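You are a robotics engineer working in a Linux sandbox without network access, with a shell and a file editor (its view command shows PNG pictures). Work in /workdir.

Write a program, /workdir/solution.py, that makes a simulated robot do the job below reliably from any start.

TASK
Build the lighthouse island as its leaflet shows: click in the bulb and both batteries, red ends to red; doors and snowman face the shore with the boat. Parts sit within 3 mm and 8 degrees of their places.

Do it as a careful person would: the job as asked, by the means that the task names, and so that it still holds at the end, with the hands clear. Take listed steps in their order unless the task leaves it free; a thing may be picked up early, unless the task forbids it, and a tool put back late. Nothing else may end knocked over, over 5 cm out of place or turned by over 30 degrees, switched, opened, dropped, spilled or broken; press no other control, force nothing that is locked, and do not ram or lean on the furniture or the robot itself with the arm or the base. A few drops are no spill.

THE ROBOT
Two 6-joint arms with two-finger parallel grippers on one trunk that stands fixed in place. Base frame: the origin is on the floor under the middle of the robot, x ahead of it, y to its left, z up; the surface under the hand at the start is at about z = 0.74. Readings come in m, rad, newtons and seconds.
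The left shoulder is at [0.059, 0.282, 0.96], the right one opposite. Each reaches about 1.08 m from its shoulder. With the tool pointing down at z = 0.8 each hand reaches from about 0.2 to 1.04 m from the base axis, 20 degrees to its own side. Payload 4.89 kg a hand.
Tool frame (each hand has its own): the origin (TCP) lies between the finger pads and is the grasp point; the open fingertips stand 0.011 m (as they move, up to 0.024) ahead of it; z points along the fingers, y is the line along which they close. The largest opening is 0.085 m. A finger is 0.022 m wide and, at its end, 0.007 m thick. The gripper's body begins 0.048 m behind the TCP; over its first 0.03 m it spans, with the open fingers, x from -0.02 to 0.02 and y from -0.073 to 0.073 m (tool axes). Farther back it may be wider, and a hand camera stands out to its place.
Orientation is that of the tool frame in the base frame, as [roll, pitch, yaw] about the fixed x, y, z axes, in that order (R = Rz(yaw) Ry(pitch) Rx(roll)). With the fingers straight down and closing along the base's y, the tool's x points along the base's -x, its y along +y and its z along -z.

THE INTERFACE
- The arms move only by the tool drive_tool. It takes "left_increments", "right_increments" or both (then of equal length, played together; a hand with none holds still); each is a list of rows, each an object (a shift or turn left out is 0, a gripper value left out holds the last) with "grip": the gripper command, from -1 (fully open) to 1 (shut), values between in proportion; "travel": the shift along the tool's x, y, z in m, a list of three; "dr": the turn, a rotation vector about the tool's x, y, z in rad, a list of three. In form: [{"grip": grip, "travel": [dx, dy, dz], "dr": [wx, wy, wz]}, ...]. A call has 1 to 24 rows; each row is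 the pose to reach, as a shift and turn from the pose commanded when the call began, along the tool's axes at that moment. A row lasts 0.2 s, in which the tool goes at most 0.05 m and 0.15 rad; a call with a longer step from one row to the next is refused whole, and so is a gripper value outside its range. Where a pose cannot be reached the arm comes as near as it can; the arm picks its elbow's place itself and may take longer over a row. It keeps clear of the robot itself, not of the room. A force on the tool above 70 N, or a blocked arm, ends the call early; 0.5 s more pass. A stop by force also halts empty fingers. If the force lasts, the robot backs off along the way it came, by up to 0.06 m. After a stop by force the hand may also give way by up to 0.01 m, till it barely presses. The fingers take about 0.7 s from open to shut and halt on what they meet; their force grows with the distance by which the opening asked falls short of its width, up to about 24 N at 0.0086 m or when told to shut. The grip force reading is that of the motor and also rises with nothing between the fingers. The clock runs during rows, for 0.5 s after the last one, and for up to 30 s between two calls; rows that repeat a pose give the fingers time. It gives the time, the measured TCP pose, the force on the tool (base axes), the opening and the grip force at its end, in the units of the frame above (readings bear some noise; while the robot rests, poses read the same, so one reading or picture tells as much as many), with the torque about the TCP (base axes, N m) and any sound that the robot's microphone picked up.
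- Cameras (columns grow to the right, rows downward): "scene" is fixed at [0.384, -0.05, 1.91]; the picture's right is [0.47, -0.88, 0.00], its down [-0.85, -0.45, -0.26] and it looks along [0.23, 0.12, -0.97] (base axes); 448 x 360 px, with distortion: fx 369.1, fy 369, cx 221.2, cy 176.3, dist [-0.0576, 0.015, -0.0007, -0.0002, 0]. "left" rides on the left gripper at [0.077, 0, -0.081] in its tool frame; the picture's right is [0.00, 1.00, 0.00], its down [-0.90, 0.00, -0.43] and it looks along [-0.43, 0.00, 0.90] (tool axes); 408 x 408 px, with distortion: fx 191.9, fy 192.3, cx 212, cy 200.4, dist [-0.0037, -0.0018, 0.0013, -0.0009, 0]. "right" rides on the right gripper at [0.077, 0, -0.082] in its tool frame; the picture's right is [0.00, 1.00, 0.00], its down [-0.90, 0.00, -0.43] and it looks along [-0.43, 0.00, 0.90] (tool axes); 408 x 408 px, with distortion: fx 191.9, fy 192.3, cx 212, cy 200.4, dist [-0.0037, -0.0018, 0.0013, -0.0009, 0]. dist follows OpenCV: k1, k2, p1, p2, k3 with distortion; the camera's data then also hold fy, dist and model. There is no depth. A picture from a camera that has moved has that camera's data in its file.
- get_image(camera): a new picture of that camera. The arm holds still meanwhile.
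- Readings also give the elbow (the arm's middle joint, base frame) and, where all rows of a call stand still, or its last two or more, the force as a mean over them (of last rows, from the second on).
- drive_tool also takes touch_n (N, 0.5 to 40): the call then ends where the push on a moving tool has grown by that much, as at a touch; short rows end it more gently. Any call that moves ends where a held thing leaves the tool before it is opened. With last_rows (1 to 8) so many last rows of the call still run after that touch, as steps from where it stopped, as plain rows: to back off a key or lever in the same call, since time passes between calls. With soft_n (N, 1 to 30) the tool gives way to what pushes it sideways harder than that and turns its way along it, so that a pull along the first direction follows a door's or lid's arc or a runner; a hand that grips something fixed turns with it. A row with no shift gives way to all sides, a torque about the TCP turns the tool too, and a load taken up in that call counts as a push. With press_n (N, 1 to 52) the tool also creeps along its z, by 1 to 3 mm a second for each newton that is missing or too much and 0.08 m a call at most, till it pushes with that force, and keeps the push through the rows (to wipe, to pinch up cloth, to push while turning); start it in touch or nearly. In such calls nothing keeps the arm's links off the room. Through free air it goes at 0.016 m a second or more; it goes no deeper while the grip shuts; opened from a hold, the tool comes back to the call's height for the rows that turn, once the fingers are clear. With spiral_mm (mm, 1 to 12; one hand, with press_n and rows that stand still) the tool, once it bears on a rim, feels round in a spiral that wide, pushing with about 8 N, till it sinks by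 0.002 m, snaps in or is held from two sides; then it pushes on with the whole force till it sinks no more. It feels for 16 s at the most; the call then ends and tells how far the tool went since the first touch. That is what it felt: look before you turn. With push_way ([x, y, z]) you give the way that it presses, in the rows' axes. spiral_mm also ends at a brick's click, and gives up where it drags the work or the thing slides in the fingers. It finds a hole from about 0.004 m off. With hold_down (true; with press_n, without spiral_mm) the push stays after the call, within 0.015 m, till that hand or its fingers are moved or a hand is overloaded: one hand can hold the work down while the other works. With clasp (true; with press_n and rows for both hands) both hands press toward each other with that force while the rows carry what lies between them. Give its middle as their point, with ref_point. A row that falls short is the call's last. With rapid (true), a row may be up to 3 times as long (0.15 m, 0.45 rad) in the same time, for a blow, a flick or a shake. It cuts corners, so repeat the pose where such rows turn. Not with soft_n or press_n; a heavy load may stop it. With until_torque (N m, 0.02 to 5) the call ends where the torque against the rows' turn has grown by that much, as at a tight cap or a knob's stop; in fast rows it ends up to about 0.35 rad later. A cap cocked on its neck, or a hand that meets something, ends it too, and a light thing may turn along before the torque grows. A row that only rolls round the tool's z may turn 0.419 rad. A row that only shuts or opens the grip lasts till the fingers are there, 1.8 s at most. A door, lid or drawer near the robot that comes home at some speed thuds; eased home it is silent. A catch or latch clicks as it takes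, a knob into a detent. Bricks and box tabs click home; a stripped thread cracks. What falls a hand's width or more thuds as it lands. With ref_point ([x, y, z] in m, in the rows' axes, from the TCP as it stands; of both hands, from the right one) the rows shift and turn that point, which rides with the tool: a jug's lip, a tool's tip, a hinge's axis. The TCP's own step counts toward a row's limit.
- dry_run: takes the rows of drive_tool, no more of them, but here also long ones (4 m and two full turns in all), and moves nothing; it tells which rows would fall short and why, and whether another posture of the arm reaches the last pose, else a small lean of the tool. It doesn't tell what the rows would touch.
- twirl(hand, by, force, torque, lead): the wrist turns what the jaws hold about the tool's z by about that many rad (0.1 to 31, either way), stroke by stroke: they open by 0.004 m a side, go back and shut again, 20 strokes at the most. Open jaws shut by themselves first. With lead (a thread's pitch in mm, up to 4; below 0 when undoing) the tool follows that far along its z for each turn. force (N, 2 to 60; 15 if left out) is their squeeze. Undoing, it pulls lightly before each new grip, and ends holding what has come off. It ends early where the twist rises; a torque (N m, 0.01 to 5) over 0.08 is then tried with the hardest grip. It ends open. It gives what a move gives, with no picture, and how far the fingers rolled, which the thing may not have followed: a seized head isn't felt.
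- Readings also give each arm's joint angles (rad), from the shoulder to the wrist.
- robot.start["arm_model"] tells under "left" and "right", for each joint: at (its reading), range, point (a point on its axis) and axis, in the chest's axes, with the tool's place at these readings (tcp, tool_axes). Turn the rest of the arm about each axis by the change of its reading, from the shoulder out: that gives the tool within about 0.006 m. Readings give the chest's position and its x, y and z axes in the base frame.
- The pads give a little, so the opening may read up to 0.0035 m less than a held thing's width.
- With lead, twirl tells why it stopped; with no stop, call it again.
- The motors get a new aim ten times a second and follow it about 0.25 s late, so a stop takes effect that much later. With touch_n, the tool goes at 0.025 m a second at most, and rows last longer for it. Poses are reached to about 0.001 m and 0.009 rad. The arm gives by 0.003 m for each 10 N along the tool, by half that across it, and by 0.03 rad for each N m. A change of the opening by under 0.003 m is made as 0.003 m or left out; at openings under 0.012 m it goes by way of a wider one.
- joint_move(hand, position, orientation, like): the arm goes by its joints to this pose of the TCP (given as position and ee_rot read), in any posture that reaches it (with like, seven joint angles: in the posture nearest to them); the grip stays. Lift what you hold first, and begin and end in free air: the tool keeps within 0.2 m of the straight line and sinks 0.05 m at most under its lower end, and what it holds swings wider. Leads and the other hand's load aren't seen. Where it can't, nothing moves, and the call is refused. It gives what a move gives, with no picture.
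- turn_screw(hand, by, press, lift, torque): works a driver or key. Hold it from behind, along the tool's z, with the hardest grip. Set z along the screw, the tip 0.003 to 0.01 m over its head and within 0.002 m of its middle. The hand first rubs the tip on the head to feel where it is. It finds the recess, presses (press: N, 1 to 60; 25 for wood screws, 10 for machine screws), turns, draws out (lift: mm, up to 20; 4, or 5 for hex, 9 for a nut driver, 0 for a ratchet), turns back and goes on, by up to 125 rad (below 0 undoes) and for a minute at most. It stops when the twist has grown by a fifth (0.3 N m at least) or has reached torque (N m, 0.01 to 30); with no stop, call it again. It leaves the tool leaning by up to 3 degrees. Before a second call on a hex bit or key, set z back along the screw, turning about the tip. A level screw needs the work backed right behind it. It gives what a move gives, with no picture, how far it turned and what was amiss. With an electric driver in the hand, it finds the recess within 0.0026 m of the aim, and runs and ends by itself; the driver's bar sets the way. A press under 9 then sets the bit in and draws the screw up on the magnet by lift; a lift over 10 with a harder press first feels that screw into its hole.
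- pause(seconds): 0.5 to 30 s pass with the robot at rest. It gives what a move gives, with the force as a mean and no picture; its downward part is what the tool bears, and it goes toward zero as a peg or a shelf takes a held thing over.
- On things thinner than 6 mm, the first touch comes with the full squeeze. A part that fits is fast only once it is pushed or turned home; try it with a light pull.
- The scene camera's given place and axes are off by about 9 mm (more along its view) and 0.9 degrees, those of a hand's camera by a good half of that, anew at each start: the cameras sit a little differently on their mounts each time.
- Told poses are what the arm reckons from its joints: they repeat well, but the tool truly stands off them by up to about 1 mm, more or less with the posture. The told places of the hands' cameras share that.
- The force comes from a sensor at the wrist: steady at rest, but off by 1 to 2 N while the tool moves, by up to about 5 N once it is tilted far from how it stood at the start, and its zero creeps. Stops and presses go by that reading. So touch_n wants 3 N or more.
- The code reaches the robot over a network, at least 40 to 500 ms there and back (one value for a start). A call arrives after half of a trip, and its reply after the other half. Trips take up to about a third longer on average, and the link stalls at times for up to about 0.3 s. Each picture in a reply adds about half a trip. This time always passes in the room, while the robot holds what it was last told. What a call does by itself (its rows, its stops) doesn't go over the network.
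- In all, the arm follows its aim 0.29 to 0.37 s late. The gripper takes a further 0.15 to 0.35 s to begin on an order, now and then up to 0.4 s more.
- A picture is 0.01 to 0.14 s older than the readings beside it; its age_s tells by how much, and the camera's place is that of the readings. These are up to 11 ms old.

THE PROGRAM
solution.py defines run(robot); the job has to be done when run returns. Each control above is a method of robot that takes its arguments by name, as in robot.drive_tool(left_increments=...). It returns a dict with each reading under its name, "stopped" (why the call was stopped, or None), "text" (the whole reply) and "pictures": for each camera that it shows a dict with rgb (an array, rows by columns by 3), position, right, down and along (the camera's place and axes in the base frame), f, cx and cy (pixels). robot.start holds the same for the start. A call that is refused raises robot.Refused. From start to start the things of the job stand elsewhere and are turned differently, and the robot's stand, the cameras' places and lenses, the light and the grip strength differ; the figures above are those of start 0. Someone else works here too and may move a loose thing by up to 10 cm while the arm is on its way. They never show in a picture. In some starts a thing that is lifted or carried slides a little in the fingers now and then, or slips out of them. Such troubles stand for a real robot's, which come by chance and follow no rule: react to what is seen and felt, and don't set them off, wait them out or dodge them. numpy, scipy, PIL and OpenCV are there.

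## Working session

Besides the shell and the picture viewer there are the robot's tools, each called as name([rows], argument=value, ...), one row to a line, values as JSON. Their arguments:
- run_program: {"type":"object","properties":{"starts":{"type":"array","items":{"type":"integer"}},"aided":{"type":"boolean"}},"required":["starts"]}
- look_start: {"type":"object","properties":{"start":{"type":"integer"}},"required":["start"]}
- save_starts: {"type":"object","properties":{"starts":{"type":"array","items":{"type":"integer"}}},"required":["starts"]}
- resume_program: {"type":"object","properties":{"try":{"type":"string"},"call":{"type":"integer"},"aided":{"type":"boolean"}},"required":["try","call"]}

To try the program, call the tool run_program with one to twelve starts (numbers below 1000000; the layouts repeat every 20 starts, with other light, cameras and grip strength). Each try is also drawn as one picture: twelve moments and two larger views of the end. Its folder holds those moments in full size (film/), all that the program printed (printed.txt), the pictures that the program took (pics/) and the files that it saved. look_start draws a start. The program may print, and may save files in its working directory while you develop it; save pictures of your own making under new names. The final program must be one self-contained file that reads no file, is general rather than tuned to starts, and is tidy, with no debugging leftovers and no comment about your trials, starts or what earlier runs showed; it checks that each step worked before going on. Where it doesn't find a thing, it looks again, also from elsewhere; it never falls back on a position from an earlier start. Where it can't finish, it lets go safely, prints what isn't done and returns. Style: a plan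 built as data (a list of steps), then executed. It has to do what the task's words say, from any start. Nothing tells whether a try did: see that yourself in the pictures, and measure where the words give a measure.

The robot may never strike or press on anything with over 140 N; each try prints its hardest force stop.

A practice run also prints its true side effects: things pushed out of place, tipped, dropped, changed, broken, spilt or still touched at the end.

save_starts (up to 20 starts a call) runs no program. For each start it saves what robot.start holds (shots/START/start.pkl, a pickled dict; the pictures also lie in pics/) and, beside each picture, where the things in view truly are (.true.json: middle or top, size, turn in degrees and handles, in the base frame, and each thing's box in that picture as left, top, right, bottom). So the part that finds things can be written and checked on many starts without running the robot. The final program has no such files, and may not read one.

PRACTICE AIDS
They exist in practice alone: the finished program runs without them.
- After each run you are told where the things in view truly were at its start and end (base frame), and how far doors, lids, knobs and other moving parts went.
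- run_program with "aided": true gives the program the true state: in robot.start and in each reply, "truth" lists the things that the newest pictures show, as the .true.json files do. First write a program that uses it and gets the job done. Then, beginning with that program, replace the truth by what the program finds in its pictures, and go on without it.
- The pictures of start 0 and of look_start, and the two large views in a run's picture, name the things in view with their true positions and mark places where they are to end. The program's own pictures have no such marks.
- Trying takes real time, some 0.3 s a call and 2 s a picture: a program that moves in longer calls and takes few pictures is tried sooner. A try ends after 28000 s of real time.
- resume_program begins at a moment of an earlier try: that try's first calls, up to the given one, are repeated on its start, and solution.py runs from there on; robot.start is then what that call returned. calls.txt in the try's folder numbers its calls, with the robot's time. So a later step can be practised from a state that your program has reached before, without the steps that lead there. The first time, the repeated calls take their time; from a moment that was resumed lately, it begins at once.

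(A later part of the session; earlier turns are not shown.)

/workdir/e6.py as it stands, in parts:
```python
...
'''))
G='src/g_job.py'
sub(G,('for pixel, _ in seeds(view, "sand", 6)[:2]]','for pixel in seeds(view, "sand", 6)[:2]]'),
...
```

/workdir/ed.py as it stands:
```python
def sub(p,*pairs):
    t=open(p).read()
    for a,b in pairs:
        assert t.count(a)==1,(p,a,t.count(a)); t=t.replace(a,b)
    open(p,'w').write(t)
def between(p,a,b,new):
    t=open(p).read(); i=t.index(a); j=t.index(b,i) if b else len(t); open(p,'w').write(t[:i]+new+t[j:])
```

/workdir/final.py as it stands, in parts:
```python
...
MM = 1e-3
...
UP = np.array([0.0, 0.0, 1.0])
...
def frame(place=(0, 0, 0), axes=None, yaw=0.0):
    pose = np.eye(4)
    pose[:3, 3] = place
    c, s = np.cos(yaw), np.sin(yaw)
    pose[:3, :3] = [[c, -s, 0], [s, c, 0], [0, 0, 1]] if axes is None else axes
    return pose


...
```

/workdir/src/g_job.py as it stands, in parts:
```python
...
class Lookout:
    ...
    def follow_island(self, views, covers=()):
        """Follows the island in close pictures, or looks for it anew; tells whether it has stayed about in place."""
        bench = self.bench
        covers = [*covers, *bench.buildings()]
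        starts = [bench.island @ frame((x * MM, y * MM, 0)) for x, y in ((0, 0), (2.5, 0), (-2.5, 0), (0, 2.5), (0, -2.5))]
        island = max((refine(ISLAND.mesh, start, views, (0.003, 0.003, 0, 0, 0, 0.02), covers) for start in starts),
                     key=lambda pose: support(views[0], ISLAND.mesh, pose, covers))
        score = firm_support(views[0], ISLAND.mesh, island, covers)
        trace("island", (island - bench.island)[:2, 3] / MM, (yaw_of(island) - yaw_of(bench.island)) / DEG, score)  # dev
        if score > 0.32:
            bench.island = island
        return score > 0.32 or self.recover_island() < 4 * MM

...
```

```bash
cd /workdir && cat src/d_find.py; cat dev_main.py; cat mkfinal.sh; cat mode.txt
```

```text
# ---------------------------------------------------------------- finding things

@dataclass(eq=False)
class Thing:
    """Something seen lying at a spot, which is a level frame on the surface under it."""
    kind: Kind
    rest: Rest
    spot: np.ndarray
    score: float
    faced: bool = False

    def spans(self, places):
        """Which places lie within its bounds, seen from above."""
        points = apply(self.rest.pose, self.kind.mesh.points)[:, :2]
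        local = apply(inverse(self.spot), places)[:, :2]
        return ((local > points.min(0) - 2 * MM) & (local < points.max(0) + 2 * MM)).all(1)

    def overlaps(self, other):
        return self.spans(other.spot[None, :3, 3])[0] or other.spans(self.spot[None, :3, 3])[0]

    @property
    def pose(self):
        return self.spot @ self.rest.pose

    @property
    def body(self):
        return self.kind.mesh, self.pose


class Stencil:
    """A grid of points on and round a mesh as a view has it, with the colours due there."""

    def __init__(self, view, kind, pose, n=14):
        mesh = kind.mesh
        corners = view.pixels(apply(pose, mesh.points))
        low, high = corners.min(0), corners.max(0)
        pitch = np.sqrt((high - low + 1).prod()) / n
        across, down = (np.arange(a - 2.5 * pitch, b + 2.5 * pitch, pitch) for a, b in zip(low, high))
        rays = view.rays(np.dstack(np.meshgrid(across, down)).reshape(-1, 2))
        depth, face = mesh.cast(apply(inverse(pose), view.eye), rays @ pose[:3, :3])
        hit = np.isfinite(depth)
        near = cv2.dilate(hit.reshape(len(down), -1).astype(np.uint8), np.ones((5, 5))).ravel() > 0
        depth[~hit] = np.linalg.norm(apply(pose, mesh.middle) - view.eye)
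        self.view, self.inside = view, hit[near]
        self.points = (view.eye + rays * depth[:, None])[near]
        self.channels = np.array([CHANNEL[c] for c in np.where(hit, mesh.colours[face], kind.colour)[near]], int)

    def match(self, points):
        """About 1 where the points have the colours due and the surroundings have not."""
        rows, columns = self.view.cells(self.view.pixels(points))
        share = self.view.shares[rows, columns, self.channels]
        worth = np.where(self.inside, (share - 0.2) / 0.8, -share) * self.view.free[rows, columns]
        return worth.sum(-1) / max(self.inside.sum(), 1)


@lru_cache(maxsize=16)
def seeds(view, colour, smallest=0.9):
    """The middles of the picture's patches of a colour, the widest first."""
    patch = (cv2.GaussianBlur(view.shares[..., CHANNEL[colour]], (3, 3), 0) > 0.4) & view.free
    depth = cv2.GaussianBlur(cv2.distanceTransform(patch.astype(np.uint8), cv2.DIST_L2, 5), (3, 3), 0)
    rows, columns = np.nonzero((depth >= cv2.dilate(depth, np.ones((7, 7)))) & (depth > smallest))
    labels, found = cv2.connectedComponents(patch.astype(np.uint8))[1], []
    for cell in sorted(zip(rows, columns), key=lambda c: -depth[c]):
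        if all(labels[cell] != labels[other] or np.hypot(*np.subtract(cell, other)) > 2 * depth[other] + 3
               for other in found):
            found.append(cell)
    return [cell[::-1] for cell in found]


def settle(views, kind, rest, spot, span, turn):
    """The spot shifted by up to `span` and turned by up to `turn` till the colours agree best."""
    stencils = [Stencil(view, kind, spot @ rest.pose) for view in views]
    trials = np.array(list(product((0, -1, 1), (0, -1, 1), (0, -1, 1) if turn else (0,))))
    best, step = np.zeros(3), np.array([span, span, turn]) / 2
    for _ in range(5):
        moves = best + trials * step
        spots = np.array([frame(spot[:3, 3] + (x, y, 0), yaw=yaw_of(spot) + yaw) for x, y, yaw in moves])
        changes = spots @ inverse(spot)
        scores = sum(s.match(s.points @ changes[:, :3, :3].transpose(0, 2, 1) + changes[:, None, :3, 3])
                     for s in stencils) / len(stencils)
        best, step = moves[scores.argmax()], step * 0.55
    return scores.max(), spots[scores.argmax()]


def hoop_match(view, mesh, pose, shifts):
    points = apply(pose, mesh.hoops[:, :3]) + shifts[:, None]
    return (view.ridges[view.cells(view.pixels(points))] * mesh.hoops[:, 3]).mean(1)


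def rate(view, kind, pose, covers=()):
    """How surely the picture shows the kind in this pose, from 0 to 1. Sand on sand shows by its edges alone."""
    if len(kind.mesh.hoops):
        looks = 2.5 * hoop_match(view, kind.mesh, pose, np.zeros((1, 3)))[0]
    elif kind.colour == ISLAND.colour and apply(pose, kind.mesh.points)[:, 2].min() > SAND - 3 * MM:
        looks = 0.6
    else:
        stencil = Stencil(view, kind, pose)
        looks = max(stencil.match(stencil.points), 0.25)
    return np.sqrt(np.clip(looks, 0, 1)) * support(view, kind.mesh, pose, covers)


def sharpen(view, kind, rest, spot, covers=(), reaches=(4, 3, 2, 1.5)):
    spread = (0.01, 0.01, 0, 0, 0, 0.3 * bool(rest.turns))
    pose = refine(kind.mesh, spot @ rest.pose, [view], spread, covers, reaches, spot)
    return Thing(kind, rest, pose @ inverse(rest.pose), rest.credit * rate(view, kind, pose, covers))


def search(views, kind, rest, place, span, yaws):
    """The best colour match for a kind near a place."""
    turn = (yaws[1] - yaws[0]) / 2 if len(yaws) > 1 else 0
    return max((settle(views, kind, rest, frame(place, yaw=yaw), span, turn) for yaw in yaws), key=lambda m: m[0])


def yaws_of(rest, step):
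    return np.arange(0, 360 / rest.turns - 1, step) * DEG if rest.turns else np.zeros(1)


def guesses(view, kind, rest, level, wanted):
    """Spots at a level where the picture may show the kind; `wanted` picks among places."""
    points = apply(rest.pose, kind.mesh.points)
    if len(kind.mesh.hoops):
        busy = cv2.blur(np.abs(view.ridges), (15, 15))
        pixels = np.argwhere(busy > 0.1 + np.median(busy[view.free]))[::2, ::-1]
        places = view.on_level(np.r_[pixels, [view.centre]], level + points[:, 2].max() / 2)
        places[:, 2] = level
        places = places[wanted(places)]
        for yaw in yaws_of(rest, 15) if len(places) else ():
            scores = hoop_match(view, kind.mesh, frame(yaw=yaw) @ rest.pose, places)
            if scores.max() > 0.15:
                yield frame(places[scores.argmax()], yaw=yaw)
        return
    height = 0.6 * points[kind.mesh.faces[kind.mesh.colours == kind.colour], 2].max()
    for pixel in seeds(view, kind.colour):
        place = view.on_level([pixel], level + height) - height * UP
        if wanted(place)[0]:
            span = np.linalg.norm(points[:, :2], axis=1).max()
            score, spot = search([view], kind, rest, place[0], span, yaws_of(rest, 45 if rest.turns < 4 else 26))
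            if score > 0.25:
                yield spot


def front_scores(view, kind, pose, turns, covers=()):
    """For each turn of the part about its axis: how clearly its front shows, and how squarely it faces the eye."""
    r, z, bearing, beside = np.array(kind.front.marks).T
    angles = turns[:, None, None] + (bearing + np.array([[0], [-1], [1]]) * beside) * DEG
    points = apply(pose, np.stack([r * np.sin(angles), -r * np.cos(angles), z + 0 * angles], -1) * MM)
    pixels = view.pixels(points).reshape(len(turns), -1, 2).astype(np.float32)
    tone = cv2.remap(view.tones[..., kind.front.tone].astype(np.float32), pixels, None, cv2.INTER_LINEAR)
    tone = tone.reshape(angles.shape)
    clarity = np.clip((tone[:, :1] - tone[:, 1:]) / kind.front.contrast, -1, 1.5).mean((1, 2))
    eye = apply(inverse(pose), view.eye)
    square = np.cos(turns - np.arctan2(eye[0], -eye[1])) * (angle_between(eye, UP) > 22 * DEG)
    return clarity, square * view.sees(points.reshape(-1, 3), covers).reshape(len(turns), -1).all(1)


def find_front(view, kind, pose, covers=()):
    """The turn at which the picture best shows the part's front, how clearly, and which turns are in plain view."""
    clarity, square = front_scores(view, kind, pose, DEGREES, covers)
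    clarity = np.where((square > 0.55) & kind.alike, np.maximum(clarity, 0), 0)
    best = DEGREES[clarity.argmax()]
    weight = np.maximum(clarity - clarity.max() / 2, 0) * (abs(wrap(DEGREES - best)) < 20 * DEG)
    turn = wrap(best + weight @ wrap(DEGREES - best) / max(weight.sum(), 1e-9))
    trace("front", kind.name, clarity.max(), turn / DEG, square[clarity.argmax()])  # dev
    return turn, clarity.max(), square > 0.8


def is_bare(view, place, covers):
    """Whether the picture shows nothing but table round the place. Seen at a low angle, the table may glare."""
    points = np.mgrid[-0.04:0.041:0.005, -0.04:0.041:0.005, 0:1].reshape(3, -1).T + (*place[:2], TABLE)
    cells = view.cells(view.pixels(points[view.sees(points, covers)]))
    bare = view.plain[cells] | (view.tones[cells][:, 0] > 0) & (angle_between(view.eye - place, UP) > 50 * DEG)
    trace("bare", len(bare), bare.mean() if len(bare) else 0)  # dev
    return len(bare) > 30 and bare.mean() > 0.9


def find_leaflet(views):
    """Where the leaflet's foot and lower corners part its paper from the table: score and pose."""
    def sheet(x, y):
        return x, y, 0.005 + 1.555 * x

    pairs = [(sheet(0.008, y), (-0.016, y, 0)) for y in np.linspace(-0.19, 0.19, 8)]
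    pairs += [(sheet(x, 0.202 * s), sheet(x, 0.228 * s)) for x in (0.008, 0.018, 0.028) for s in (1, -1)]
    places = np.mgrid[0.6:1.15:0.008, -0.4:0.4:0.008, 0:1].reshape(3, -1).T + TABLE * UP
    found = []
    for yaw in np.arange(-24, 25, 2) * DEG:
        points = apply(frame(yaw=yaw), pairs) + places[:, None, None]
        scores = 0
        for view in views:
            cells = view.cells(view.pixels(points))
            plain = view.plain[cells]
            scores += (view.free[cells].all(2) & plain[..., 1] & ~plain[..., 0]).mean(1) / len(views)
        found.append((scores.max(), frame(places[scores.argmax()], yaw=yaw)))
    score, pose = max(found, key=lambda f: f[0])
    return score, refine(LEAFLET, pose, views, (0.008, 0.008, 0, 0, 0, 0.03), reaches=(6, 4, 3, 2))


def find_island(views, places, yaws):
    """The island in several pictures, searched round the given places."""
    rest = ISLAND.rests[0]
    _, spot = max((search(views, ISLAND, rest, place, 0.14, yaws) for place in places), key=lambda m: m[0])
    return settle(views, ISLAND, rest, spot, 0.02, 6 * DEG)[1]


def calibrate(views, island):
    """How the camera that took these pictures of the island sits on its mount, and the island's pose."""
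    def placer(view):
        return lambda x: view.pose @ inverse(view.told @ mount @ twist(x[:6])) @ island @ twist(x[6:])

    def misses(x):
        return np.r_[np.concatenate([(view.pixels(apply(placer(view)(x * spread), marks)) - pixels).ravel()
                                     for view, pixels in zip(views, seen)]), x]

    mount = inverse(views[0].told) @ views[0].pose
    spread = np.array([0.005] * 3 + [0.012] * 3 + [0.01, 0.01, 0, 0, 0, 0.05])
    marks = np.c_[octagon(0.13, 0.07, 0.03), np.full(8, 0.022)]
    seen = []
    for view in views:
        pose = settle([view], ISLAND, ISLAND.rests[0], island, 0.02, 5 * DEG)[1]
        pose = refine(ISLAND.mesh, pose, [view], (0.01, 0.01, 0.01, 0.02, 0.02, 0.05), reaches=(7, 5, 4, 3, 2))
        seen.append(view.pixels(apply(pose, marks)))
    x = least_squares(misses, np.zeros(12), loss="soft_l1").x * spread
    for reaches in ((3, 2, 1.5, 1.5), ()):
        mount, island = mount @ twist(x[:6]), island @ twist(x[6:])
        for view in views:
            view.mount(mount)
        x = fit_edges([(view, ISLAND.mesh, (), placer(view)) for view in views], spread, reaches)
    return mount, island
import sys; sys.path.insert(0,'/workdir')
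import full,numpy as np
from full import *
from devlog import *
MODE=open('/workdir/mode.txt').read().split()
TESTS=[('widest ring',95),('wide ring',150),('medium ring',150),('narrow ring',95),('narrowest ring',130),('gallery',130),('dome',110),('pane',85),
       ('back palm trunk',80),('snowman',85),('boat',75),('back palm crown',120),('back palm crown',125),('gallery',140)]
def tumble(b,name,tilt,rng):
    step=STEPS[name]; kind=step.kind; B=b.bench; thing=B.best(kind); relief=B.relief(thing)
    if thing is None or thing.rest.onward: return
    spots=B.free_spots(np.array([0.55,thing.spot[1,3]*0.6,TABLE]))[:2]; spin=90 if kind in(BOAT,ROOF) else 0
    for t in range(tilt,60,-10):
      for h in (0.005,0.015,0.03,0.045):
        goals=[s@frame((0,0,h),yaw=y)@tilted(kind.mesh,t,spin) for s in spots for y in rng.permutation(DEGREES[::30])[:6]]
        R=list(routes(b.hands,thing,thing.rest.grips,goals,relief))
        if R: break
      if R: break
    else: trace('TUMBLE none',name); return
    r=min(R,key=lambda r:r.cost); b.pick(r); hand=r.hand; tool=r.goal@inverse(hand.load.pose)
    b.carry(hand,r.goal); hand.travel(tool,B.relief()); trace('TUMBLE',name,t,h,r.goal[:2,3]); hand.let_go(0.03); hand.withdraw()
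    b.sweep([r.goal[:3,3]],fallen=True)
    for go in range(6):
        b.mark(step)
        try:
            if b.active.load: b.put_down(b.active)
            if kind in B.lacking(0):
                for p in b.places()[:3]:
                    if kind in B.lacking(0): b.sweep([p],fallen=True)
            if kind in B.lacking(0): trace('RESULT lost',name); return
            B.loose.sort(key=lambda t:-t.score-0.3*bool(t.rest.onward)); thing=B.best(kind)
            if not thing.rest.onward: trace('RESULT upright',name,go,thing.spot[:2,3],thing.score); return
            b.fit(step)
        except Trouble as e:
            trace('TROUBLE',e)
            if e.place is not None and not b.active.load: b.sweep([e.place],fallen=True)
    trace('RESULT gave up',name)
def run(robot):
    robot=Logged(robot); states={}; last=[None]
    full.print=lambda *a: (full.trace('PRINT',*a), print(*a) if str(a[0]).startswith(('Not done','The light')) else None)
    def mark(b,step):
        states.setdefault(step.name,(len(robot.log)-1,dump(b))); states['@%d'%(len(robot.log)-1)]=(len(robot.log)-1,dump(b))
        if step is not last[0]: full.trace('==',step.name,len(robot.log)-1)
        last[0]=step
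    aim=full.Builder.take_aim
    rng=np.random.default_rng(int(robot.start['pictures']['left']['rgb'].sum()))
    todo=set(rng.choice([s.name for s in full.PLAN],int(MODE[1]),replace=False))
    def dropping(b,step,route,turn):
        if step.name in todo:
            todo.remove(step.name); h=route.hand; relief=b.bench.relief()
            tool=route.goal@full.inverse(h.load.pose)
            legs=h.path(h.aim,full.shifted(tool,0.05*full.UP),relief,h.cloud())
            if legs:
                rows=[h.rows(l) for l in legs]; n=len(rows[0]); rows=rows[0]+rows[1]
                k=max(n,int(n+(len(rows)-n)*rng.uniform(0.0,1.0))-3)
                full.trace('DROP',step.name,rows[k][:3,3])
                load,h.load=h.load,None
                if k>20: h.drive(rows[:k-8]); rows=rows[k-8:]; k=8
                h.drive(rows[:k+4],min(load.width+0.008,full.OPEN),k); h.load=load
                h.set_opening(0)
        return aim(b,step,route,turn)
    full.Builder.mark=mark; full.Builder.take_aim=dropping
    try:
        if MODE[0]=='tumble':
            b=robot.builder=Builder(robot); b.survey()
            for k in rng.permutation(len(TESTS))[:int(MODE[2])]:
                b.mark(STEPS[TESTS[k][0]])
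                try: tumble(b,*TESTS[k],rng)
                except Trouble as e:
                    trace('TROUBLE!',e)
                    if b.active.load: b.put_down(b.active)
        else: full.run(robot)
        states['end']=(len(robot.log)-1,dump(robot.builder))
    except Exception as e:
        print(repr(e)); full.trace(traceback.format_exc())
    finally: robot.save(states={k:v for k,v in states.items() if v}); full.Builder.take_aim=aim
#!/bin/bash
# writes final.py: the sources without the dev lines
cd /workdir; ./build.sh; grep -v '  # dev$' full.py > final.py; python -c "import final" && python -m pyflakes final.py 2>/dev/null; awk 'length>120{print FILENAME": "FNR": "length}' final.py
job 6
```

```bash
cd /workdir && ./mkfinal.sh; wc -l final.py; grep -n "trace\|# dev" final.py | head; cat src/c_view.py
```

```text
final.py: 1615: 123
2036 final.py
637:    def traced(self, mesh, pose):
1766:        hand.load = Load(thing, hand.opening, inverse(view.tool) @ pose, view.traced(kind.mesh, pose))
1785:        load.pose, load.outline = inverse(view.tool) @ pose, view.traced(mesh, pose)
# ---------------------------------------------------------------- pictures

# Brightness, red to green and blue to green, as logarithms relative to the table's: middles and spreads.
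COLOURS = {
    "table": ((-0.1, 0.0, 0.0), (0.4, 0.035, 0.03)),
    "glass": ((0.1, 0.0, -0.02), (0.3, 0.04, 0.03)),
    "white": ((0.2, 0.15, -0.09), (0.3, 0.045, 0.035)),
    "dark": ((-0.8, 0.14, -0.07), (0.35, 0.05, 0.04)),
    "sand": ((-0.15, 0.26, -0.33), (0.3, 0.05, 0.06)),
    "brown": ((-0.6, 0.39, -0.37), (0.3, 0.07, 0.09)),
    "red": ((-0.5, 0.85, -0.08), (0.45, 0.25, 0.08)),
    "green": ((-0.65, -0.35, -0.33), (0.4, 0.13, 0.1)),
    "yellow": ((-0.25, 0.33, -0.78), (0.3, 0.07, 0.2)),
    "mint": ((-0.1, -0.11, -0.08), (0.4, 0.045, 0.03)),
    "navy": ((-0.8, 0.05, 0.05), (0.3, 0.08, 0.06)),
    "blue": ((-0.75, -0.22, 0.08), (0.3, 0.08, 0.04)),
}
CHANNEL = {name: k for k, name in enumerate(COLOURS)}
Outline = namedtuple("Outline", "points pixels normals weight telling shade")


class View:
    """One picture of a hand camera, with the camera's true place."""

    def __init__(self, picture, mount, opening, tint=None):
        self.rgb = picture["rgb"].astype(np.float32)
        self.size = np.array(self.rgb.shape[1::-1])
        self.focal = np.array([picture["f"], picture.get("fy", picture["f"])])
        self.centre = np.array([picture["cx"], picture["cy"]])
        self.distortion = np.array(picture.get("dist", np.zeros(5)), float)
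        axes = np.array([picture["right"], picture["down"], picture["along"]]).T
        self.told = frame(picture["position"], Rotation.from_matrix(axes).as_matrix())
        self.tool = self.told @ inverse(LENS)
        self.opening = opening
        self.mount(mount)
        self.tint = self.table_tint() if tint is None else tint

    def mount(self, offset):
        self.pose = self.told @ offset
        self.eye = self.pose[:3, 3]
        gripper = gripper_mesh(round(self.opening / MM))
        covered = np.zeros(self.rgb.shape[:2], np.uint8)
        for face in self.pixels(apply(self.tool, gripper.points))[gripper.faces]:
            cv2.fillConvexPoly(covered, np.round(face).astype(np.int32), 1)
        self.free = cv2.dilate(covered, np.ones((5, 5))) == 0
        self.free[[0, 1, 2, -3, -2, -1]] = self.free[:, [0, 1, 2, -3, -2, -1]] = False

    def table_tint(self):
        ground = np.mgrid[-0.2:0.2:0.005, -0.2:0.2:0.005, 0:1].reshape(3, -1).T + (*self.eye[:2], TABLE)
        logs = np.log(self.rgb[self.cells(self.pixels(ground[self.sees(ground)]))] + 8)
        return np.median(logs[logs[:, 2] - logs[:, 0] > 0.5 * np.percentile(logs[:, 2] - logs[:, 0], 90)], axis=0)

    @cached_property
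    def tones(self):
        logs = np.log(cv2.GaussianBlur(self.rgb, (3, 3), 0.6) + 8) - self.tint
        return np.dstack([logs.mean(2), logs[..., 0] - logs[..., 1], logs[..., 2] - logs[..., 1]])

    @cached_property
    def shares(self):
        """For each pixel, how much it is of each colour."""
        like = np.dstack([np.exp(-0.5 * (((self.tones - middle) / spread) ** 2).sum(2))
                          for middle, spread in COLOURS.values()])
        return like / (like[..., CHANNEL["glass"] + 1:].sum(2) + like[..., :2].max(2) + 0.01)[..., None]

    @cached_property
    def plain(self):
        """Which pixels have the table's hue."""
        return np.abs(self.tones[..., 1:]).max(2) < 0.09

    @cached_property
    def ridges(self):
        """Thin bright (up to 1) and dark (down to -1) lines on things of the table's hue."""
        light = self.tones[..., 0].astype(np.float32)
        plain = cv2.erode((self.plain & self.free).astype(np.uint8), np.ones((3, 3)))
        return np.clip((light - cv2.GaussianBlur(light, (0, 0), 1.8)) / 0.025, -1, 1) * plain

    @cached_property
    def slopes(self):
        """The products of the colours' slopes across and down, evened out between faint and strong edges."""
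        soft = cv2.GaussianBlur(self.rgb, (0, 0), 0.8)
        across, down = (cv2.Sobel(soft, cv2.CV_32F, *order) / 8 for order in ((1, 0), (0, 1)))
        products = np.dstack([(across * across).mean(2), 2 * (across * down).mean(2), (down * down).mean(2)])
        return products / (cv2.dilate(products[..., 0] + products[..., 2], np.ones((5, 5))) + 4)[..., None]

    def pixels(self, points):
        q = (points - self.eye) @ self.pose[:3, :3]
        x, y = (np.clip(q[..., k] / np.maximum(q[..., 2], MM), -2.5, 2.5) for k in (0, 1))
        k1, k2, p1, p2, k3 = self.distortion
        r = x * x + y * y
        gain = 1 + r * (k1 + r * (k2 + r * k3))
        return np.stack([x * gain + 2 * p1 * x * y + p2 * (r + 2 * x * x),
                         y * gain + 2 * p2 * x * y + p1 * (r + 2 * y * y)], -1) * self.focal + self.centre

    def rays(self, pixels):
        flat = (np.asarray(pixels, float) - self.centre) / self.focal
        true = cv2.undistortPoints(flat.reshape(-1, 1, 2), np.eye(3), self.distortion)[:, 0]
        return unit(np.c_[true, np.ones(len(true))] @ self.pose[:3, :3].T)

    def on_level(self, pixels, z):
        rays = self.rays(pixels)
        return self.eye + rays * (z - self.eye[2]) / np.minimum(rays[:, 2:], -0.01)

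    def cells(self, pixels):
        u, v = np.moveaxis(np.clip(np.round(pixels), 0, self.size - 1).astype(int), -1, 0)
        return v, u

    def sample(self, pixels):
        pixels = pixels.astype(np.float32)
        return cv2.remap(self.rgb, pixels[..., 0], pixels[..., 1], cv2.INTER_CUBIC, borderMode=cv2.BORDER_REPLICATE)

    def sees(self, points, covers=()):
        seen = self.free[self.cells(self.pixels(points))]
        for mesh, pose in covers:
            seen[seen] = ~mesh.hides(pose, self.eye, points[seen])
        return seen

    def outline(self, mesh, pose, covers=(), spacing=2.5):
        """Points on what shows of the mesh's edges or hoops."""
        if len(mesh.hoops):
            points, shade = mesh.hoops[:, :3], mesh.hoops[:, 3]
            way = self.pixels(apply(pose, points + 0.01 * np.cross(UP, points))) - self.pixels(apply(pose, points))
            weight = telling = np.ones(len(points))
        else:
            first, second = mesh.facing(apply(inverse(pose), self.eye))[mesh.sides.T]
            shown = np.flatnonzero((first != second) | (mesh.sharp & first))
            start, end = self.pixels(apply(pose, mesh.points))[mesh.edges[shown].T]
            length = np.linalg.norm(end - start, axis=1)
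            count = np.where(length < 0.5, 0, np.maximum(1, np.round(length / spacing))).astype(int)
            edge = np.repeat(np.arange(len(shown)), count)
            share = ((np.arange(len(edge)) - (np.cumsum(count) - count)[edge] + 0.5) / count[edge])[:, None]
            a, b = mesh.points[mesh.edges[shown[edge]].T]
            points, way, shade = a + share * (b - a), (end - start)[edge], np.zeros(len(edge))
            weight = length[edge] / count[edge] / spacing
            telling = np.where((first != second)[shown[edge]] & self.rim(mesh, pose, points, way), 1, 0.3)
        seen = self.sees(apply(pose, points), [(mesh, pose), *covers])
        return Outline(points[seen], self.pixels(apply(pose, points[seen])), unit(way)[seen, ::-1] * (1, -1),
                       weight[seen], telling[seen], shade[seen])

    def rim(self, mesh, pose, points, ways):
        """Which points of an outline have the background on one side."""
        if not len(points):
            return np.zeros(0, bool)
        beside = self.pixels(apply(pose, points)) + np.array([1, -1])[:, None, None] * unit(ways)[:, ::-1] * (1, -1)
        depths = mesh.cast(apply(inverse(pose), self.eye), self.rays(beside.reshape(-1, 2)) @ pose[:3, :3])[0]
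        return np.isinf(depths).reshape(2, -1).any(0)

    def snap(self, outline, reach):
        """The offset to the likeliest edge or line along each normal, and its contrast."""
        steps = np.arange(-reach - 2, reach + 2.01, 0.5)
        line = outline.pixels[:, None] + steps[:, None] * outline.normals[:, None]
        along = (outline.normals[:, ::-1] * (1, -1))[:, None]
        profile = sum(self.sample(line + k * along) for k in (-1, 0, 1)) / 3
        slope = np.linalg.norm(profile[:, 4:-2] - profile[:, 2:-4], axis=2) / np.sqrt(3)
        ridge = (2 * profile[:, 3:-3] - profile[:, 6:] - profile[:, :-6]).mean(2)
        signal = np.where(outline.shade[:, None], np.maximum(ridge * outline.shade[:, None], 0), slope)
        before, here, after, steps = signal[:, :-2], signal[:, 1:-1], signal[:, 2:], steps[4:-4]
        merit = np.where((here >= before) & (here > after), np.sqrt(here) * np.exp(-1.4 * (steps / reach) ** 2), 0)
        best = np.arange(len(line)), merit.argmax(1)
        bend = np.minimum(before[best] - 2 * here[best] + after[best], -1e-6)
        found = merit[best] > 0
        return found * (steps[best[1]] + 0.25 * (before[best] - after[best]) / bend), found * here[best]

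    def agreement(self, outline):
        if not len(outline.points):
            return 0.0
        offset, contrast = self.snap(outline, 2.5)
        weight = outline.weight * outline.telling
        return weight @ (np.exp(-(offset / 0.9) ** 2) * np.clip((contrast - 1.5) / 4, 0, 1)) / (weight.sum() + 2)

    def traced(self, mesh, pose):
        """The outline moved onto the picture's edges; a thing that keeps its place in the hand keeps them."""
        outline = self.outline(mesh, pose)
        if not len(outline.points):
            return outline
        offset, contrast = self.snap(outline, 2.5)
        return outline._replace(pixels=outline.pixels + offset[:, None] * outline.normals,
                                weight=outline.weight * np.clip((contrast - 1.5) / 4, 0, 1))


def fit_edges(sights, spread, reaches):
    """Finds the numbers x, each about zero with its spread, that lay meshes on the edges in pictures.

    A sight is (view, mesh, covers, place), where place(x) gives the mesh's pose."""
    spread = np.asarray(spread, float)
    basis = np.diag(spread)[spread > 0]
    x = np.zeros(len(basis))
    for reach in reaches:
        misses, slopes, weights = [], [], []
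        for view, mesh, covers, place in sights:
            outline = view.outline(mesh, place(x @ basis), covers)
            if len(outline.points):
                offset, contrast = view.snap(outline, reach)
                nudged = np.array([apply(place(x @ basis + 0.01 * b), outline.points) for b in basis])
                slopes.append(((view.pixels(nudged) - outline.pixels) * outline.normals).sum(2).T / 0.01)
                misses.append(offset)
                weights.append(outline.weight * np.clip((contrast - 2.5) / 8, 0, 1))
        if not misses:
            break
        miss, slope, weight = np.concatenate(misses), np.concatenate(slopes), np.concatenate(weights)
        step = np.zeros(len(x))
        for scale in (1, 0.5, 0.3, 0.3, 0.3):
            trust = weight / (1 + ((slope @ step - miss) / (scale * reach)) ** 2) ** 2
            step = np.linalg.solve(slope.T @ (slope * trust[:, None]) + np.eye(len(x)), slope.T @ (trust * miss) - x)
        x += step
    return x @ basis


def refine(mesh, pose, views, spread, covers=(), reaches=(4, 3, 2, 1.5), pivot=None):
    """The pose fitted to the pictures; it shifts and turns along the pivot's axes."""
    pivot = frame(pose[:3, 3]) if pivot is None else pivot
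    rest = inverse(pivot) @ pose

    def place(x):
        return pivot @ twist(x) @ rest

    return place(fit_edges([(view, mesh, covers, place) for view in views], spread, reaches))


def support(view, mesh, pose, covers=()):
    """How well the mesh's silhouette lies on edges of the picture, from 0 to 1."""
    return view.agreement(view.outline(mesh, pose, covers))


def firm_support(view, mesh, pose, covers=()):
    """The lesser support of the edges that run along the mesh and across it; a shift either way shows in it."""
    outline = view.outline(mesh, pose, covers)
    along = unit(view.pixels(apply(pose, outline.points + (MM, 0, 0))) - outline.pixels)
    across = abs((along * outline.normals).sum(1)) > 0.5
    return min(view.agreement(outline._replace(weight=outline.weight * chosen)) for chosen in (across, ~across))


def edge_match(view, outline, poses):
    """For each pose, how well the outline's points then lie on edges that run their way."""
    cells = view.cells(view.pixels(outline.points @ poses[:, :3, :3].transpose(0, 2, 1) + poses[:, None, :3, 3]))
    x, y = outline.normals.T
    edge = (view.slopes[cells] * np.c_[x * x, x * y, y * y]).sum(2)
    weight = outline.weight * outline.telling
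    return (np.where(outline.shade, view.ridges[cells] * outline.shade, edge) * view.free[cells]) @ weight / (
        weight.sum() + 2)


def locate(view, mesh, pose, pivot, ranges, covers=(), tries=3):
    """The likeliest poses, refined, within ranges of shift and turn along the pivot's axes."""
    ranges, rest = np.array(ranges, float), inverse(pivot) @ pose
    pitch = max(gap(view.pose, pose) / view.focal[0], ranges[:3].max() / 12)
    size = np.linalg.norm(apply(rest, mesh.points), axis=1).max()
    counts = np.ceil(ranges / np.repeat((pitch, 2 * pitch / size), 3)).astype(int)
    steps = [np.linspace(-r, r, 2 * count + 1) for r, count in zip(ranges, counts)]
    shifts = np.array([frame(shift) for shift in product(*steps[:3])])
    found = []
    for turn in product(*steps[3:]):
        turned = twist((0, 0, 0, *turn)) @ rest
        poses = pivot @ shifts @ turned
        scores = edge_match(view, view.outline(mesh, pivot @ turned, covers, 4), poses)
        found += [(scores[k], poses[k]) for k in np.argsort(-scores)[:20]]
    best = []
    for _, pose in sorted(found, key=lambda f: -f[0]):
        if len(best) < tries and all(abs(untwist(inverse(other) @ pose) * np.repeat((1, size), 3)).max() > 2.5 * pitch
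                                     for other in best):
            best.append(pose)
    return [refine(mesh, pose, [view], ranges / 2, covers, (2.5, 2, 1.5), pivot) for pose in best]
```

```bash
cd /workdir && python - <<'E'
from ed import *
sub('src/g_job.py',("""        starts = [bench.island @ frame((x * MM, y * MM, 0)) for x, y in ((0, 0), (2.5, 0), (-2.5, 0), (0, 2.5), (0, -2.5))]
""","""        starts = [bench.island @ frame(2.5 * MM * way) for way in (0 * UP, *np.eye(3)[:2], *-np.eye(3)[:2])]
"""))
E
./mkfinal.sh; cp final.py solution.py; cp final.py final_v2.py; cp -r src src_v3
```

```text
(no output)
```

run_program(starts=[41,48,51])

```text
start 41: the program ran to its end; ended at 878 s after 443 calls; force stops 0; side effects: none; picture: runs/023_start41/film.png
truly, at the start (base frame, m): island base middle [0.522, 0.067, 0.761], turned 0.0 degrees; widest tower ring middle [0.558, 0.236, 0.756], turned 66.0 degrees; wide tower ring middle [0.738, 0.128, 0.756], turned -121.0 degrees; medium tower ring middle [0.876, 0.251, 0.756], turned 36.0 degrees; narrow tower ring middle [0.698, 0.235, 0.756], turned 157.0 degrees; narrowest tower ring middle [0.788, 0.337, 0.756], turned -3.0 degrees; lighthouse gallery middle [0.532, 0.325, 0.75], turned 7.0 degrees; lantern pane middle [0.614, 0.334, 0.758], turned 180.0 degrees; lantern dome middle [0.777, 0.267, 0.757], turned -85.0 degrees; keeper cottage middle [0.524, -0.387, 0.759], turned 170.0 degrees; cottage roof middle [0.854, -0.376, 0.762], turned 97.0 degrees; palm trunk middle [0.626, -0.165, 0.776], turned 110.0 degrees; palm crown middle [0.457, -0.22, 0.754], turned 125.0 degrees; palm trunk middle [0.492, -0.12, 0.776], turned 96.0 degrees; palm crown middle [0.583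, -0.233, 0.754], turned 92.0 degrees; little rowboat middle [0.766, -0.266, 0.753], turned -6.0 degrees
truly, at the end (base frame, m): island base middle [0.522, 0.067, 0.761], turned 0.0 degrees; widest tower ring middle [0.436, 0.084, 0.78], turned -2.0 degrees; wide tower ring middle [0.437, 0.084, 0.806], turned -136.0 degrees; medium tower ring middle [0.438, 0.084, 0.832], turned 7.0 degrees; narrow tower ring middle [0.438, 0.084, 0.858], turned 127.0 degrees; narrowest tower ring middle [0.439, 0.084, 0.884], turned -31.0 degrees; lighthouse gallery middle [0.438, 0.084, 0.904], turned -24.0 degrees; lantern pane middle [0.438, 0.085, 0.924], turned 149.0 degrees; lantern dome middle [0.438, 0.085, 0.952], turned -115.0 degrees; keeper cottage middle [0.544, 0.094, 0.783], turned 0.0 degrees; cottage roof middle [0.544, 0.094, 0.817], turned -180.0 degrees; palm trunk middle [0.628, 0.103, 0.8], turned 125.0 degrees; palm crown middle [0.627, 0.104, 0.842], turned 154.0 degrees; palm trunk middle [0.622, 0.029, 0.801], turned 124.0 degrees; palm crown middle [0.622, 0.031, 0.843], turned 103.0 degrees; little rowboat middle [0.523, 0.021, 0.777], turned 0.0 degrees
back palm crown: the back palm crown has turned in the fingers
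boat: the boat slipped out of the fingers
The lighthouse island is built.

start 48: the program ran to its end; ended at 813 s after 357 calls; force stops 0; side effects: none; picture: runs/023_start48/film.png
truly, at the start (base frame, m): island base middle [0.575, -0.04, 0.761], turned -90.0 degrees; widest tower ring middle [0.461, 0.192, 0.756], turned -83.0 degrees; wide tower ring middle [0.69, 0.152, 0.756], turned -116.0 degrees; medium tower ring middle [0.887, 0.252, 0.756], turned 6.0 degrees; narrow tower ring middle [0.537, 0.172, 0.756], turned -179.0 degrees; narrowest tower ring middle [0.812, 0.266, 0.756], turned 69.0 degrees; lighthouse gallery middle [0.631, 0.319, 0.75], turned -23.0 degrees; lantern pane middle [0.381, 0.233, 0.758], turned 43.0 degrees; lantern dome middle [0.331, -0.032, 0.757], turned -97.0 degrees; keeper cottage middle [0.377, -0.308, 0.759], turned -97.0 degrees; cottage roof middle [0.39, -0.516, 0.762], turned -19.0 degrees; palm trunk middle [0.451, -0.321, 0.776], turned -85.0 degrees; palm crown middle [0.822, -0.373, 0.754], turned 153.0 degrees; palm trunk middle [0.389, -0.189, 0.776], turned -126.0 degrees; palm crown middle [0.703, -0.364, 0.754], turned -151.0 degrees; little rowboat middle [0.43, -0.042, 0.753], turned 11.0 degrees
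truly, at the end (base frame, m): island base middle [0.575, -0.04, 0.761], turned -90.0 degrees; widest tower ring middle [0.594, 0.045, 0.78], turned -88.0 degrees; wide tower ring middle [0.594, 0.045, 0.806], turned -116.0 degrees; medium tower ring middle [0.594, 0.045, 0.832], turned 51.0 degrees; narrow tower ring middle [0.594, 0.045, 0.858], turned 165.0 degrees; narrowest tower ring middle [0.594, 0.044, 0.884], turned 39.0 degrees; lighthouse gallery middle [0.593, 0.044, 0.904], turned -38.0 degrees; lantern pane middle [0.594, 0.044, 0.924], turned 28.0 degrees; lantern dome middle [0.594, 0.044, 0.952], turned -81.0 degrees; keeper cottage middle [0.603, -0.062, 0.783], turned -90.0 degrees; cottage roof middle [0.602, -0.062, 0.817], turned 90.0 degrees; palm trunk middle [0.611, -0.146, 0.8], turned -70.0 degrees; palm crown middle [0.536, -0.14, 0.843], turned 167.0 degrees; palm trunk middle [0.537, -0.14, 0.801], turned -126.0 degrees; palm crown middle [0.61, -0.147, 0.842], turned -142.0 degrees; little rowboat middle [0.529, -0.04, 0.777], turned -90.0 degrees
The lighthouse island is built.

start 51: the program ran to its end; ended at 649 s after 361 calls; force stops 0; side effects: none; picture: runs/023_start51/film.png
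truly, at the start (base frame, m): island base middle [0.601, -0.045, 0.761], turned 9.0 degrees; widest tower ring middle [0.74, 0.191, 0.756], turned 3.0 degrees; wide tower ring middle [0.505, 0.229, 0.756], turned 163.0 degrees; medium tower ring middle [0.783, 0.301, 0.756], turned -88.0 degrees; narrow tower ring middle [0.652, 0.195, 0.756], turned -40.0 degrees; narrowest tower ring middle [0.959, 0.246, 0.756], turned 125.0 degrees; lighthouse gallery middle [0.61, 0.343, 0.75], turned -128.0 degrees; lantern pane middle [0.939, 0.386, 0.758], turned -160.0 degrees; lantern dome middle [0.858, 0.119, 0.757], turned 2.0 degrees; keeper cottage middle [0.702, -0.437, 0.759], turned -77.0 degrees; cottage roof middle [0.756, -0.32, 0.762], turned -6.0 degrees; palm trunk middle [0.679, -0.23, 0.776], turned -95.0 degrees; palm crown middle [0.554, -0.276, 0.754], turned -62.0 degrees; palm trunk middle [0.825, -0.48, 0.776], turned -4.0 degrees; palm crown middle [0.93, -0.345, 0.754], turned -3.0 degrees; little rowboat middle [0.828, -0.168, 0.753], turned 135.0 degrees
truly, at the end (base frame, m): island base middle [0.601, -0.045, 0.761], turned 9.0 degrees; widest tower ring middle [0.514, -0.04, 0.78], turned 8.0 degrees; wide tower ring middle [0.514, -0.041, 0.806], turned 142.0 degrees; medium tower ring middle [0.513, -0.041, 0.832], turned -124.0 degrees; narrow tower ring middle [0.514, -0.041, 0.858], turned -61.0 degrees; narrowest tower ring middle [0.514, -0.041, 0.884], turned 89.0 degrees; lighthouse gallery middle [0.514, -0.04, 0.904], turned -164.0 degrees; lantern pane middle [0.514, -0.041, 0.924], turned 149.0 degrees; lantern dome middle [0.514, -0.041, 0.952], turned -18.0 degrees; keeper cottage middle [0.618, -0.015, 0.783], turned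 9.0 degrees; cottage roof middle [0.618, -0.015, 0.817], turned 9.0 degrees; palm trunk middle [0.7, 0.007, 0.8], turned -71.0 degrees; palm crown middle [0.706, -0.068, 0.843], turned -43.0 degrees; palm trunk middle [0.705, -0.067, 0.801], turned 34.0 degrees; palm crown middle [0.701, 0.008, 0.842], turned 9.0 degrees; little rowboat middle [0.608, -0.09, 0.777], turned 9.0 degrees
The lighthouse island is built.
```

View /workdir/runs/023_start41/film.png

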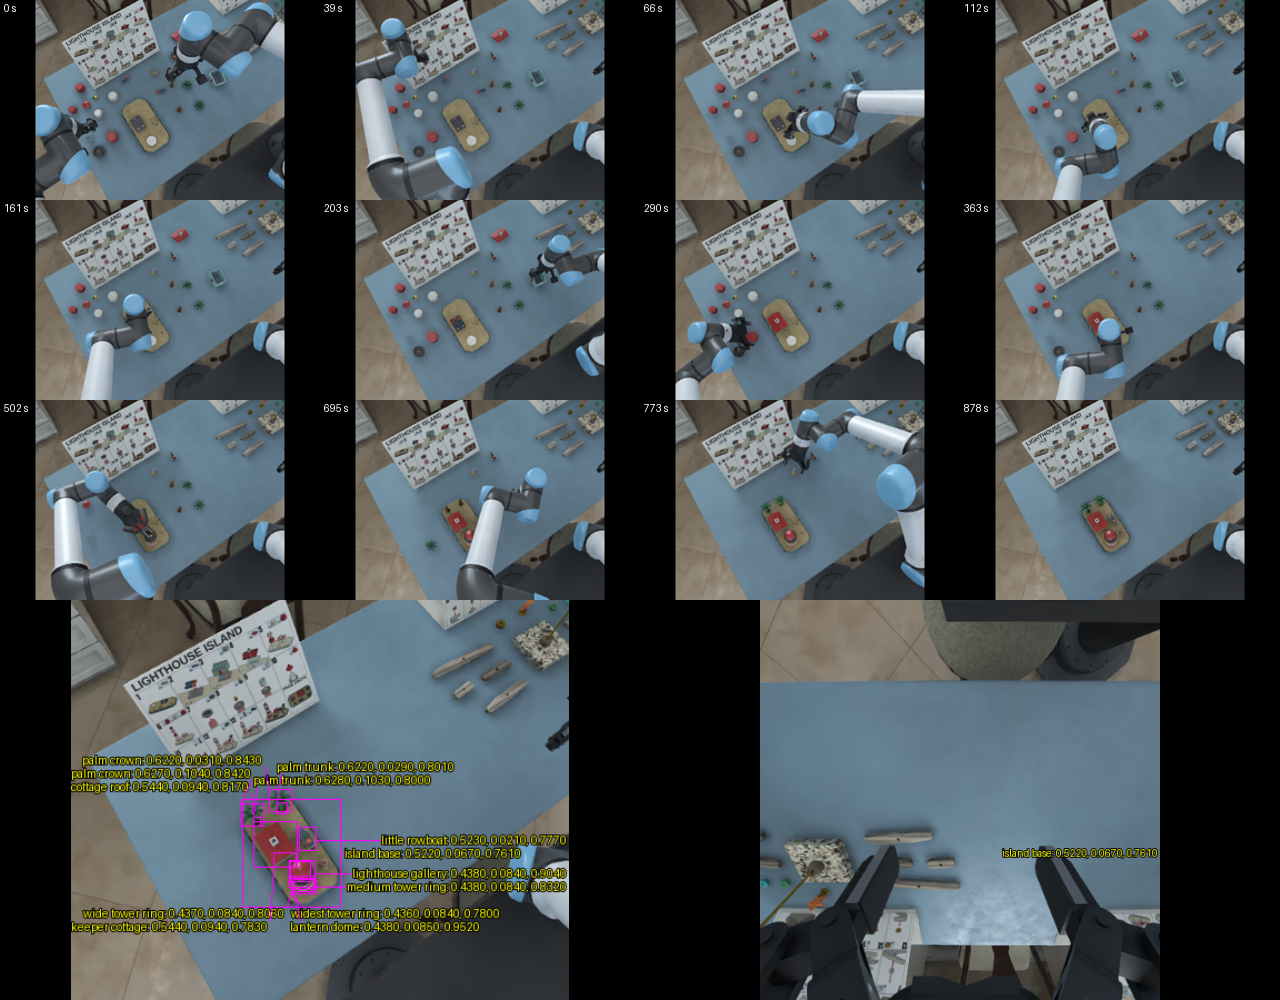

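```bash
cd /workdir && cat dev.py; cat seg.sh; cat sh.py; cat cr.py; ls runs | tail -12; ls runs/022_start9; grep -n "DROP" runs/022_start9/trace.txt
```

```text
# offline helpers on top of full.py
from full import *
import pickle,glob,json
from mont import grid,crop,load
np.set_printoptions(precision=3,suppress=True,linewidth=160)
def overlay(v,items,size=400,half=None,gain=1.4,rot=True,covers=(),c=None,lab=None):
    us=[];U=[]
    for m,T in items:
        us.append(v.outline(m,T,covers,spacing=2).pixels); U.append(v.pixels(apply(T,m.points)))
    if c is None:
        U=np.concatenate(U); c=np.round((U.min(0)+U.max(0))/2).astype(int)
        if half is None: half=min(260,int((U.max(0)-U.min(0)).max()/2*1.2+8))
    s=size/(2*half+1)
    a=cv2.getRectSubPix(np.ascontiguousarray(v.rgb[:,:,::-1].astype(np.uint8)),(2*half+1,2*half+1),(float(c[0]),float(c[1])))
    a=cv2.resize(a,(size,size),interpolation=cv2.INTER_LANCZOS4); a=np.clip(255*(a/255.)**(1/gain),0,255).astype(np.uint8)
    for u in us:
        for p in (u-c+half+0.5)*s-0.5: cv2.circle(a,tuple(np.round(p*16).astype(int).tolist()),9,(0,255,255),-1,cv2.LINE_AA,4)
    a=cv2.rotate(a,cv2.ROTATE_180) if rot else a
    if lab is not None: cv2.putText(a,str(lab),(3,14),0,0.45,(255,255,255),1)
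    return a
M0=dict(left=twist(np.array([-5.71,-1.55,-.87,4.8,3.3,10.8])*1e-3),right=twist(np.array([3.15,5.16,-4.68,5.8,7.3,3.3])*1e-3))
def P(x,y,w=0,z=740): return frame(np.array([x,y,z])*MM,yaw=w*DEG)
K0=dict(base=(ISLAND,P(646.3,70.7,44.7)),r1=(WIDEST,P(581.3,403.9)),r2=(WIDE,P(953.5,420.9)),r3=(MEDIUM,P(666.5,462)),r4=(NARROW,P(506.6,320.6)),r5=(NARROWEST,P(849.4,213.6)),gal=(GALLERY,P(762.6,363.9)),dome=(DOME,P(841.9,401.2)),pane=(PANE,P(927.3,317.5)),cot=(COTTAGE,P(639.9,-185.1,161.3)),roof=(ROOF,P(745.2,-168.5,-97.2)),trunk=(TRUNK,P(784.1,-371.7)),snow=(SNOWMAN,P(852.6,-225.1,142)),boat=(BOAT,P(866.9,-118.1,84.1)),bat=(BATTERY,P(838.6,27.6,76.3)),bulb=(BULB,P(886.1,-39.8,165.9)),crown=(CROWN,P(659.8,-299.5,-154.4)))
def rlog(run,s): return pickle.load(open(f'/workdir/runs/{run:03d}_start{s}/log.pkl','rb'))
def views_of(D,mounts=None):
    st=D['log'][0][2]; tint={h:View(st['pictures'][h],np.eye(4),OPEN).tint for h in ('left','right')}; out=[]
    for tag,h,i in D['views']:
        v=View(D['log'][i][2]['pictures'][h],np.eye(4) if mounts is None else mounts[h],OPEN,tint[h]); v.tag,v.hand,v.truth=tag,h,D['log'][i][2].get('truth'); out.append(v)
    return out
def show(v,size=300): return cv2.resize(cv2.rotate(v.rgb[:,:,::-1].astype(np.uint8),cv2.ROTATE_180),(size,size),interpolation=cv2.INTER_AREA)
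NAMES={'widest tower ring':WIDEST,'wide tower ring':WIDE,'medium tower ring':MEDIUM,'narrow tower ring':NARROW,'narrowest tower ring':NARROWEST,'lighthouse gallery':GALLERY,'lantern pane':PANE,'lantern dome':DOME,'keeper cottage':COTTAGE,'cottage roof':ROOF,'palm trunk':TRUNK,'palm crown':CROWN,'little rowboat':BOAT,'beacon bulb':BULB,'sand snowman':SNOWMAN}
def prepared(run,s):
    D=rlog(run,s); V=views_of(D); O=V[:3]; b=Bench()
    places=[v.on_level([p],TABLE)[0] for v in O for p,_ in seeds(v,'sand',6)[:2]]
    sc,I=find_large(O,ISLAND,[p for p in places if abs(p[1])<.6 and p[0]<1.1],np.arange(12)*30*DEG)
    sl,Lf=find_large(O[1:],LEAFLET,[np.array([x,y,TABLE]) for x in (.7,.85,1.0) for y in (-.15,.15)],np.array([-10,0,10])*DEG)
    for h in ('left','right'):
        M,I=calibrate([v for v in V if v.hand==h and v.tag=='cal'],I)
        for v in V:
            if v.hand==h: v.mount(M)
    b.island=I; b.leaflet=refine(LEAFLET.mesh,Lf,O,[.02,.02,0,0,0,.1],reaches=(10,8,6,4,3,2))
    return b,V
from devlog import undump
class _R: pass
def state(D,name): return undump(D['states'][name][1],_R())
def pic(D,i,b=None):
    b=b or state(D,list(D['states'])[0]); n,kw,r=D['log'][i]; h=[x for x in b.hands if x.name==kw['camera']][0]
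    op=[r for n,k,r in D['log'][:i] if n!='get_image' and 'refused' not in r][-1][h.name+'_width']
    return View(r['pictures'][h.name],h.mount,op,h.tint)
def pics(D,a,b): return [i for i in range(a,min(b+1,len(D['log']))) if D['log'][i][0]=='get_image']
def calls(D,a,b):
    for i,(n,kw,r) in enumerate(D['log']):
        if a<=i<=b:
            if n!='drive_tool' or 'refused' in r: print(i,n,r.get('refused','')); continue
            k=[k for k in kw if 'increments' in k][0]; h=k.split('_')[0]
            print(i,h[0],len(kw[k]),(np.array(kw[k][-1]['travel'])*1e3).round(1),{a:b for a,b in kw.items() if a!=k},r['clock'],(np.array(r[h+'_position'])*1e3).round(1),r[h+'_ft_force'],r[h+'_ft_torque'],r[h+'_width'],(r['stopped'] or '')[:60],r['text'].split('heard')[1][:30] if 'heard' in r['text'] else '')
seg () 
{ 
    sed 's/^    \[pic \([0-9]*\) \(.\).*/#\1\2/' runs/$(printf %03d $1)_start$2/trace.txt | tr -s ' ' | awk '/^#/{printf "%s ",$0;next}{print}' | awk -v a=$3 -v b=$4 '{if(match($0,/#[0-9]+[lr] [^#]*$/)){p=substr($0,RSTART+1)+0}} p>=a&&p<=b' | cut -c1-170
}
# sh.py run:start:i,j,k ... -> v/a.png
import sys
from dev import *
out=[]; size=int(sys.argv[1])
for spec in sys.argv[2:]:
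    r,s,ii=spec.split(':'); D=rlog(int(r),int(s)); b=state(D,list(D['states'])[-1])
    for i in ii.split(','):
        i=pics(D,int(i),int(i)+30)[0]
        a=show(pic(D,i,b),size); cv2.putText(a,f'{s}#{i}',(3,14),0,0.5,(255,255,255),1); out.append(a)
grid(out,max(1,min(len(out),1330//size)))
# cr.py half run:start:i,j:x,y[,z] ... crops round a world point (with the bench's loose things overlaid if OV=1)
import sys,os
from dev import *
out=[]; half=int(sys.argv[1])
for spec in sys.argv[2:]:
    r,s,ii,p=spec.split(':'); D=rlog(int(r),int(s)); p=np.array([*map(float,p.split(',')),0.755][:3]); S=sorted([(v[0],k) for k,v in D['states'].items() if v])
    for i in ii.split(','):
        i=pics(D,int(i),int(i)+30)[0]; b=state(D,([k for j,k in S if j>=i]+[S[-1][1]])[0]); v=pic(D,i,b)
        items=[t.body for t in b.bench.loose+b.bench.mistaken[-1:] if np.linalg.norm(t.spot[:2,3]-p[:2])<0.04] if os.environ.get('OV') else []
        out.append(overlay(v,items,330,half=half,c=np.clip(np.round(v.pixels(p)),half//2,408-half//2).astype(int),lab=f'{s}#{i}',covers=b.bench.fixtures()))
grid(out,min(4,len(out)))
021_start24
021_start26
021_start34
022_start0
022_start2
022_start3
022_start5
022_start7
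022_start9
023_start41
023_start48
023_start51
calls.txt
film
film.png
log.pkl
pics
printed.txt
solution.py
trace.txt
146:DROP wide ring [0.71 0.18 0.82]
```

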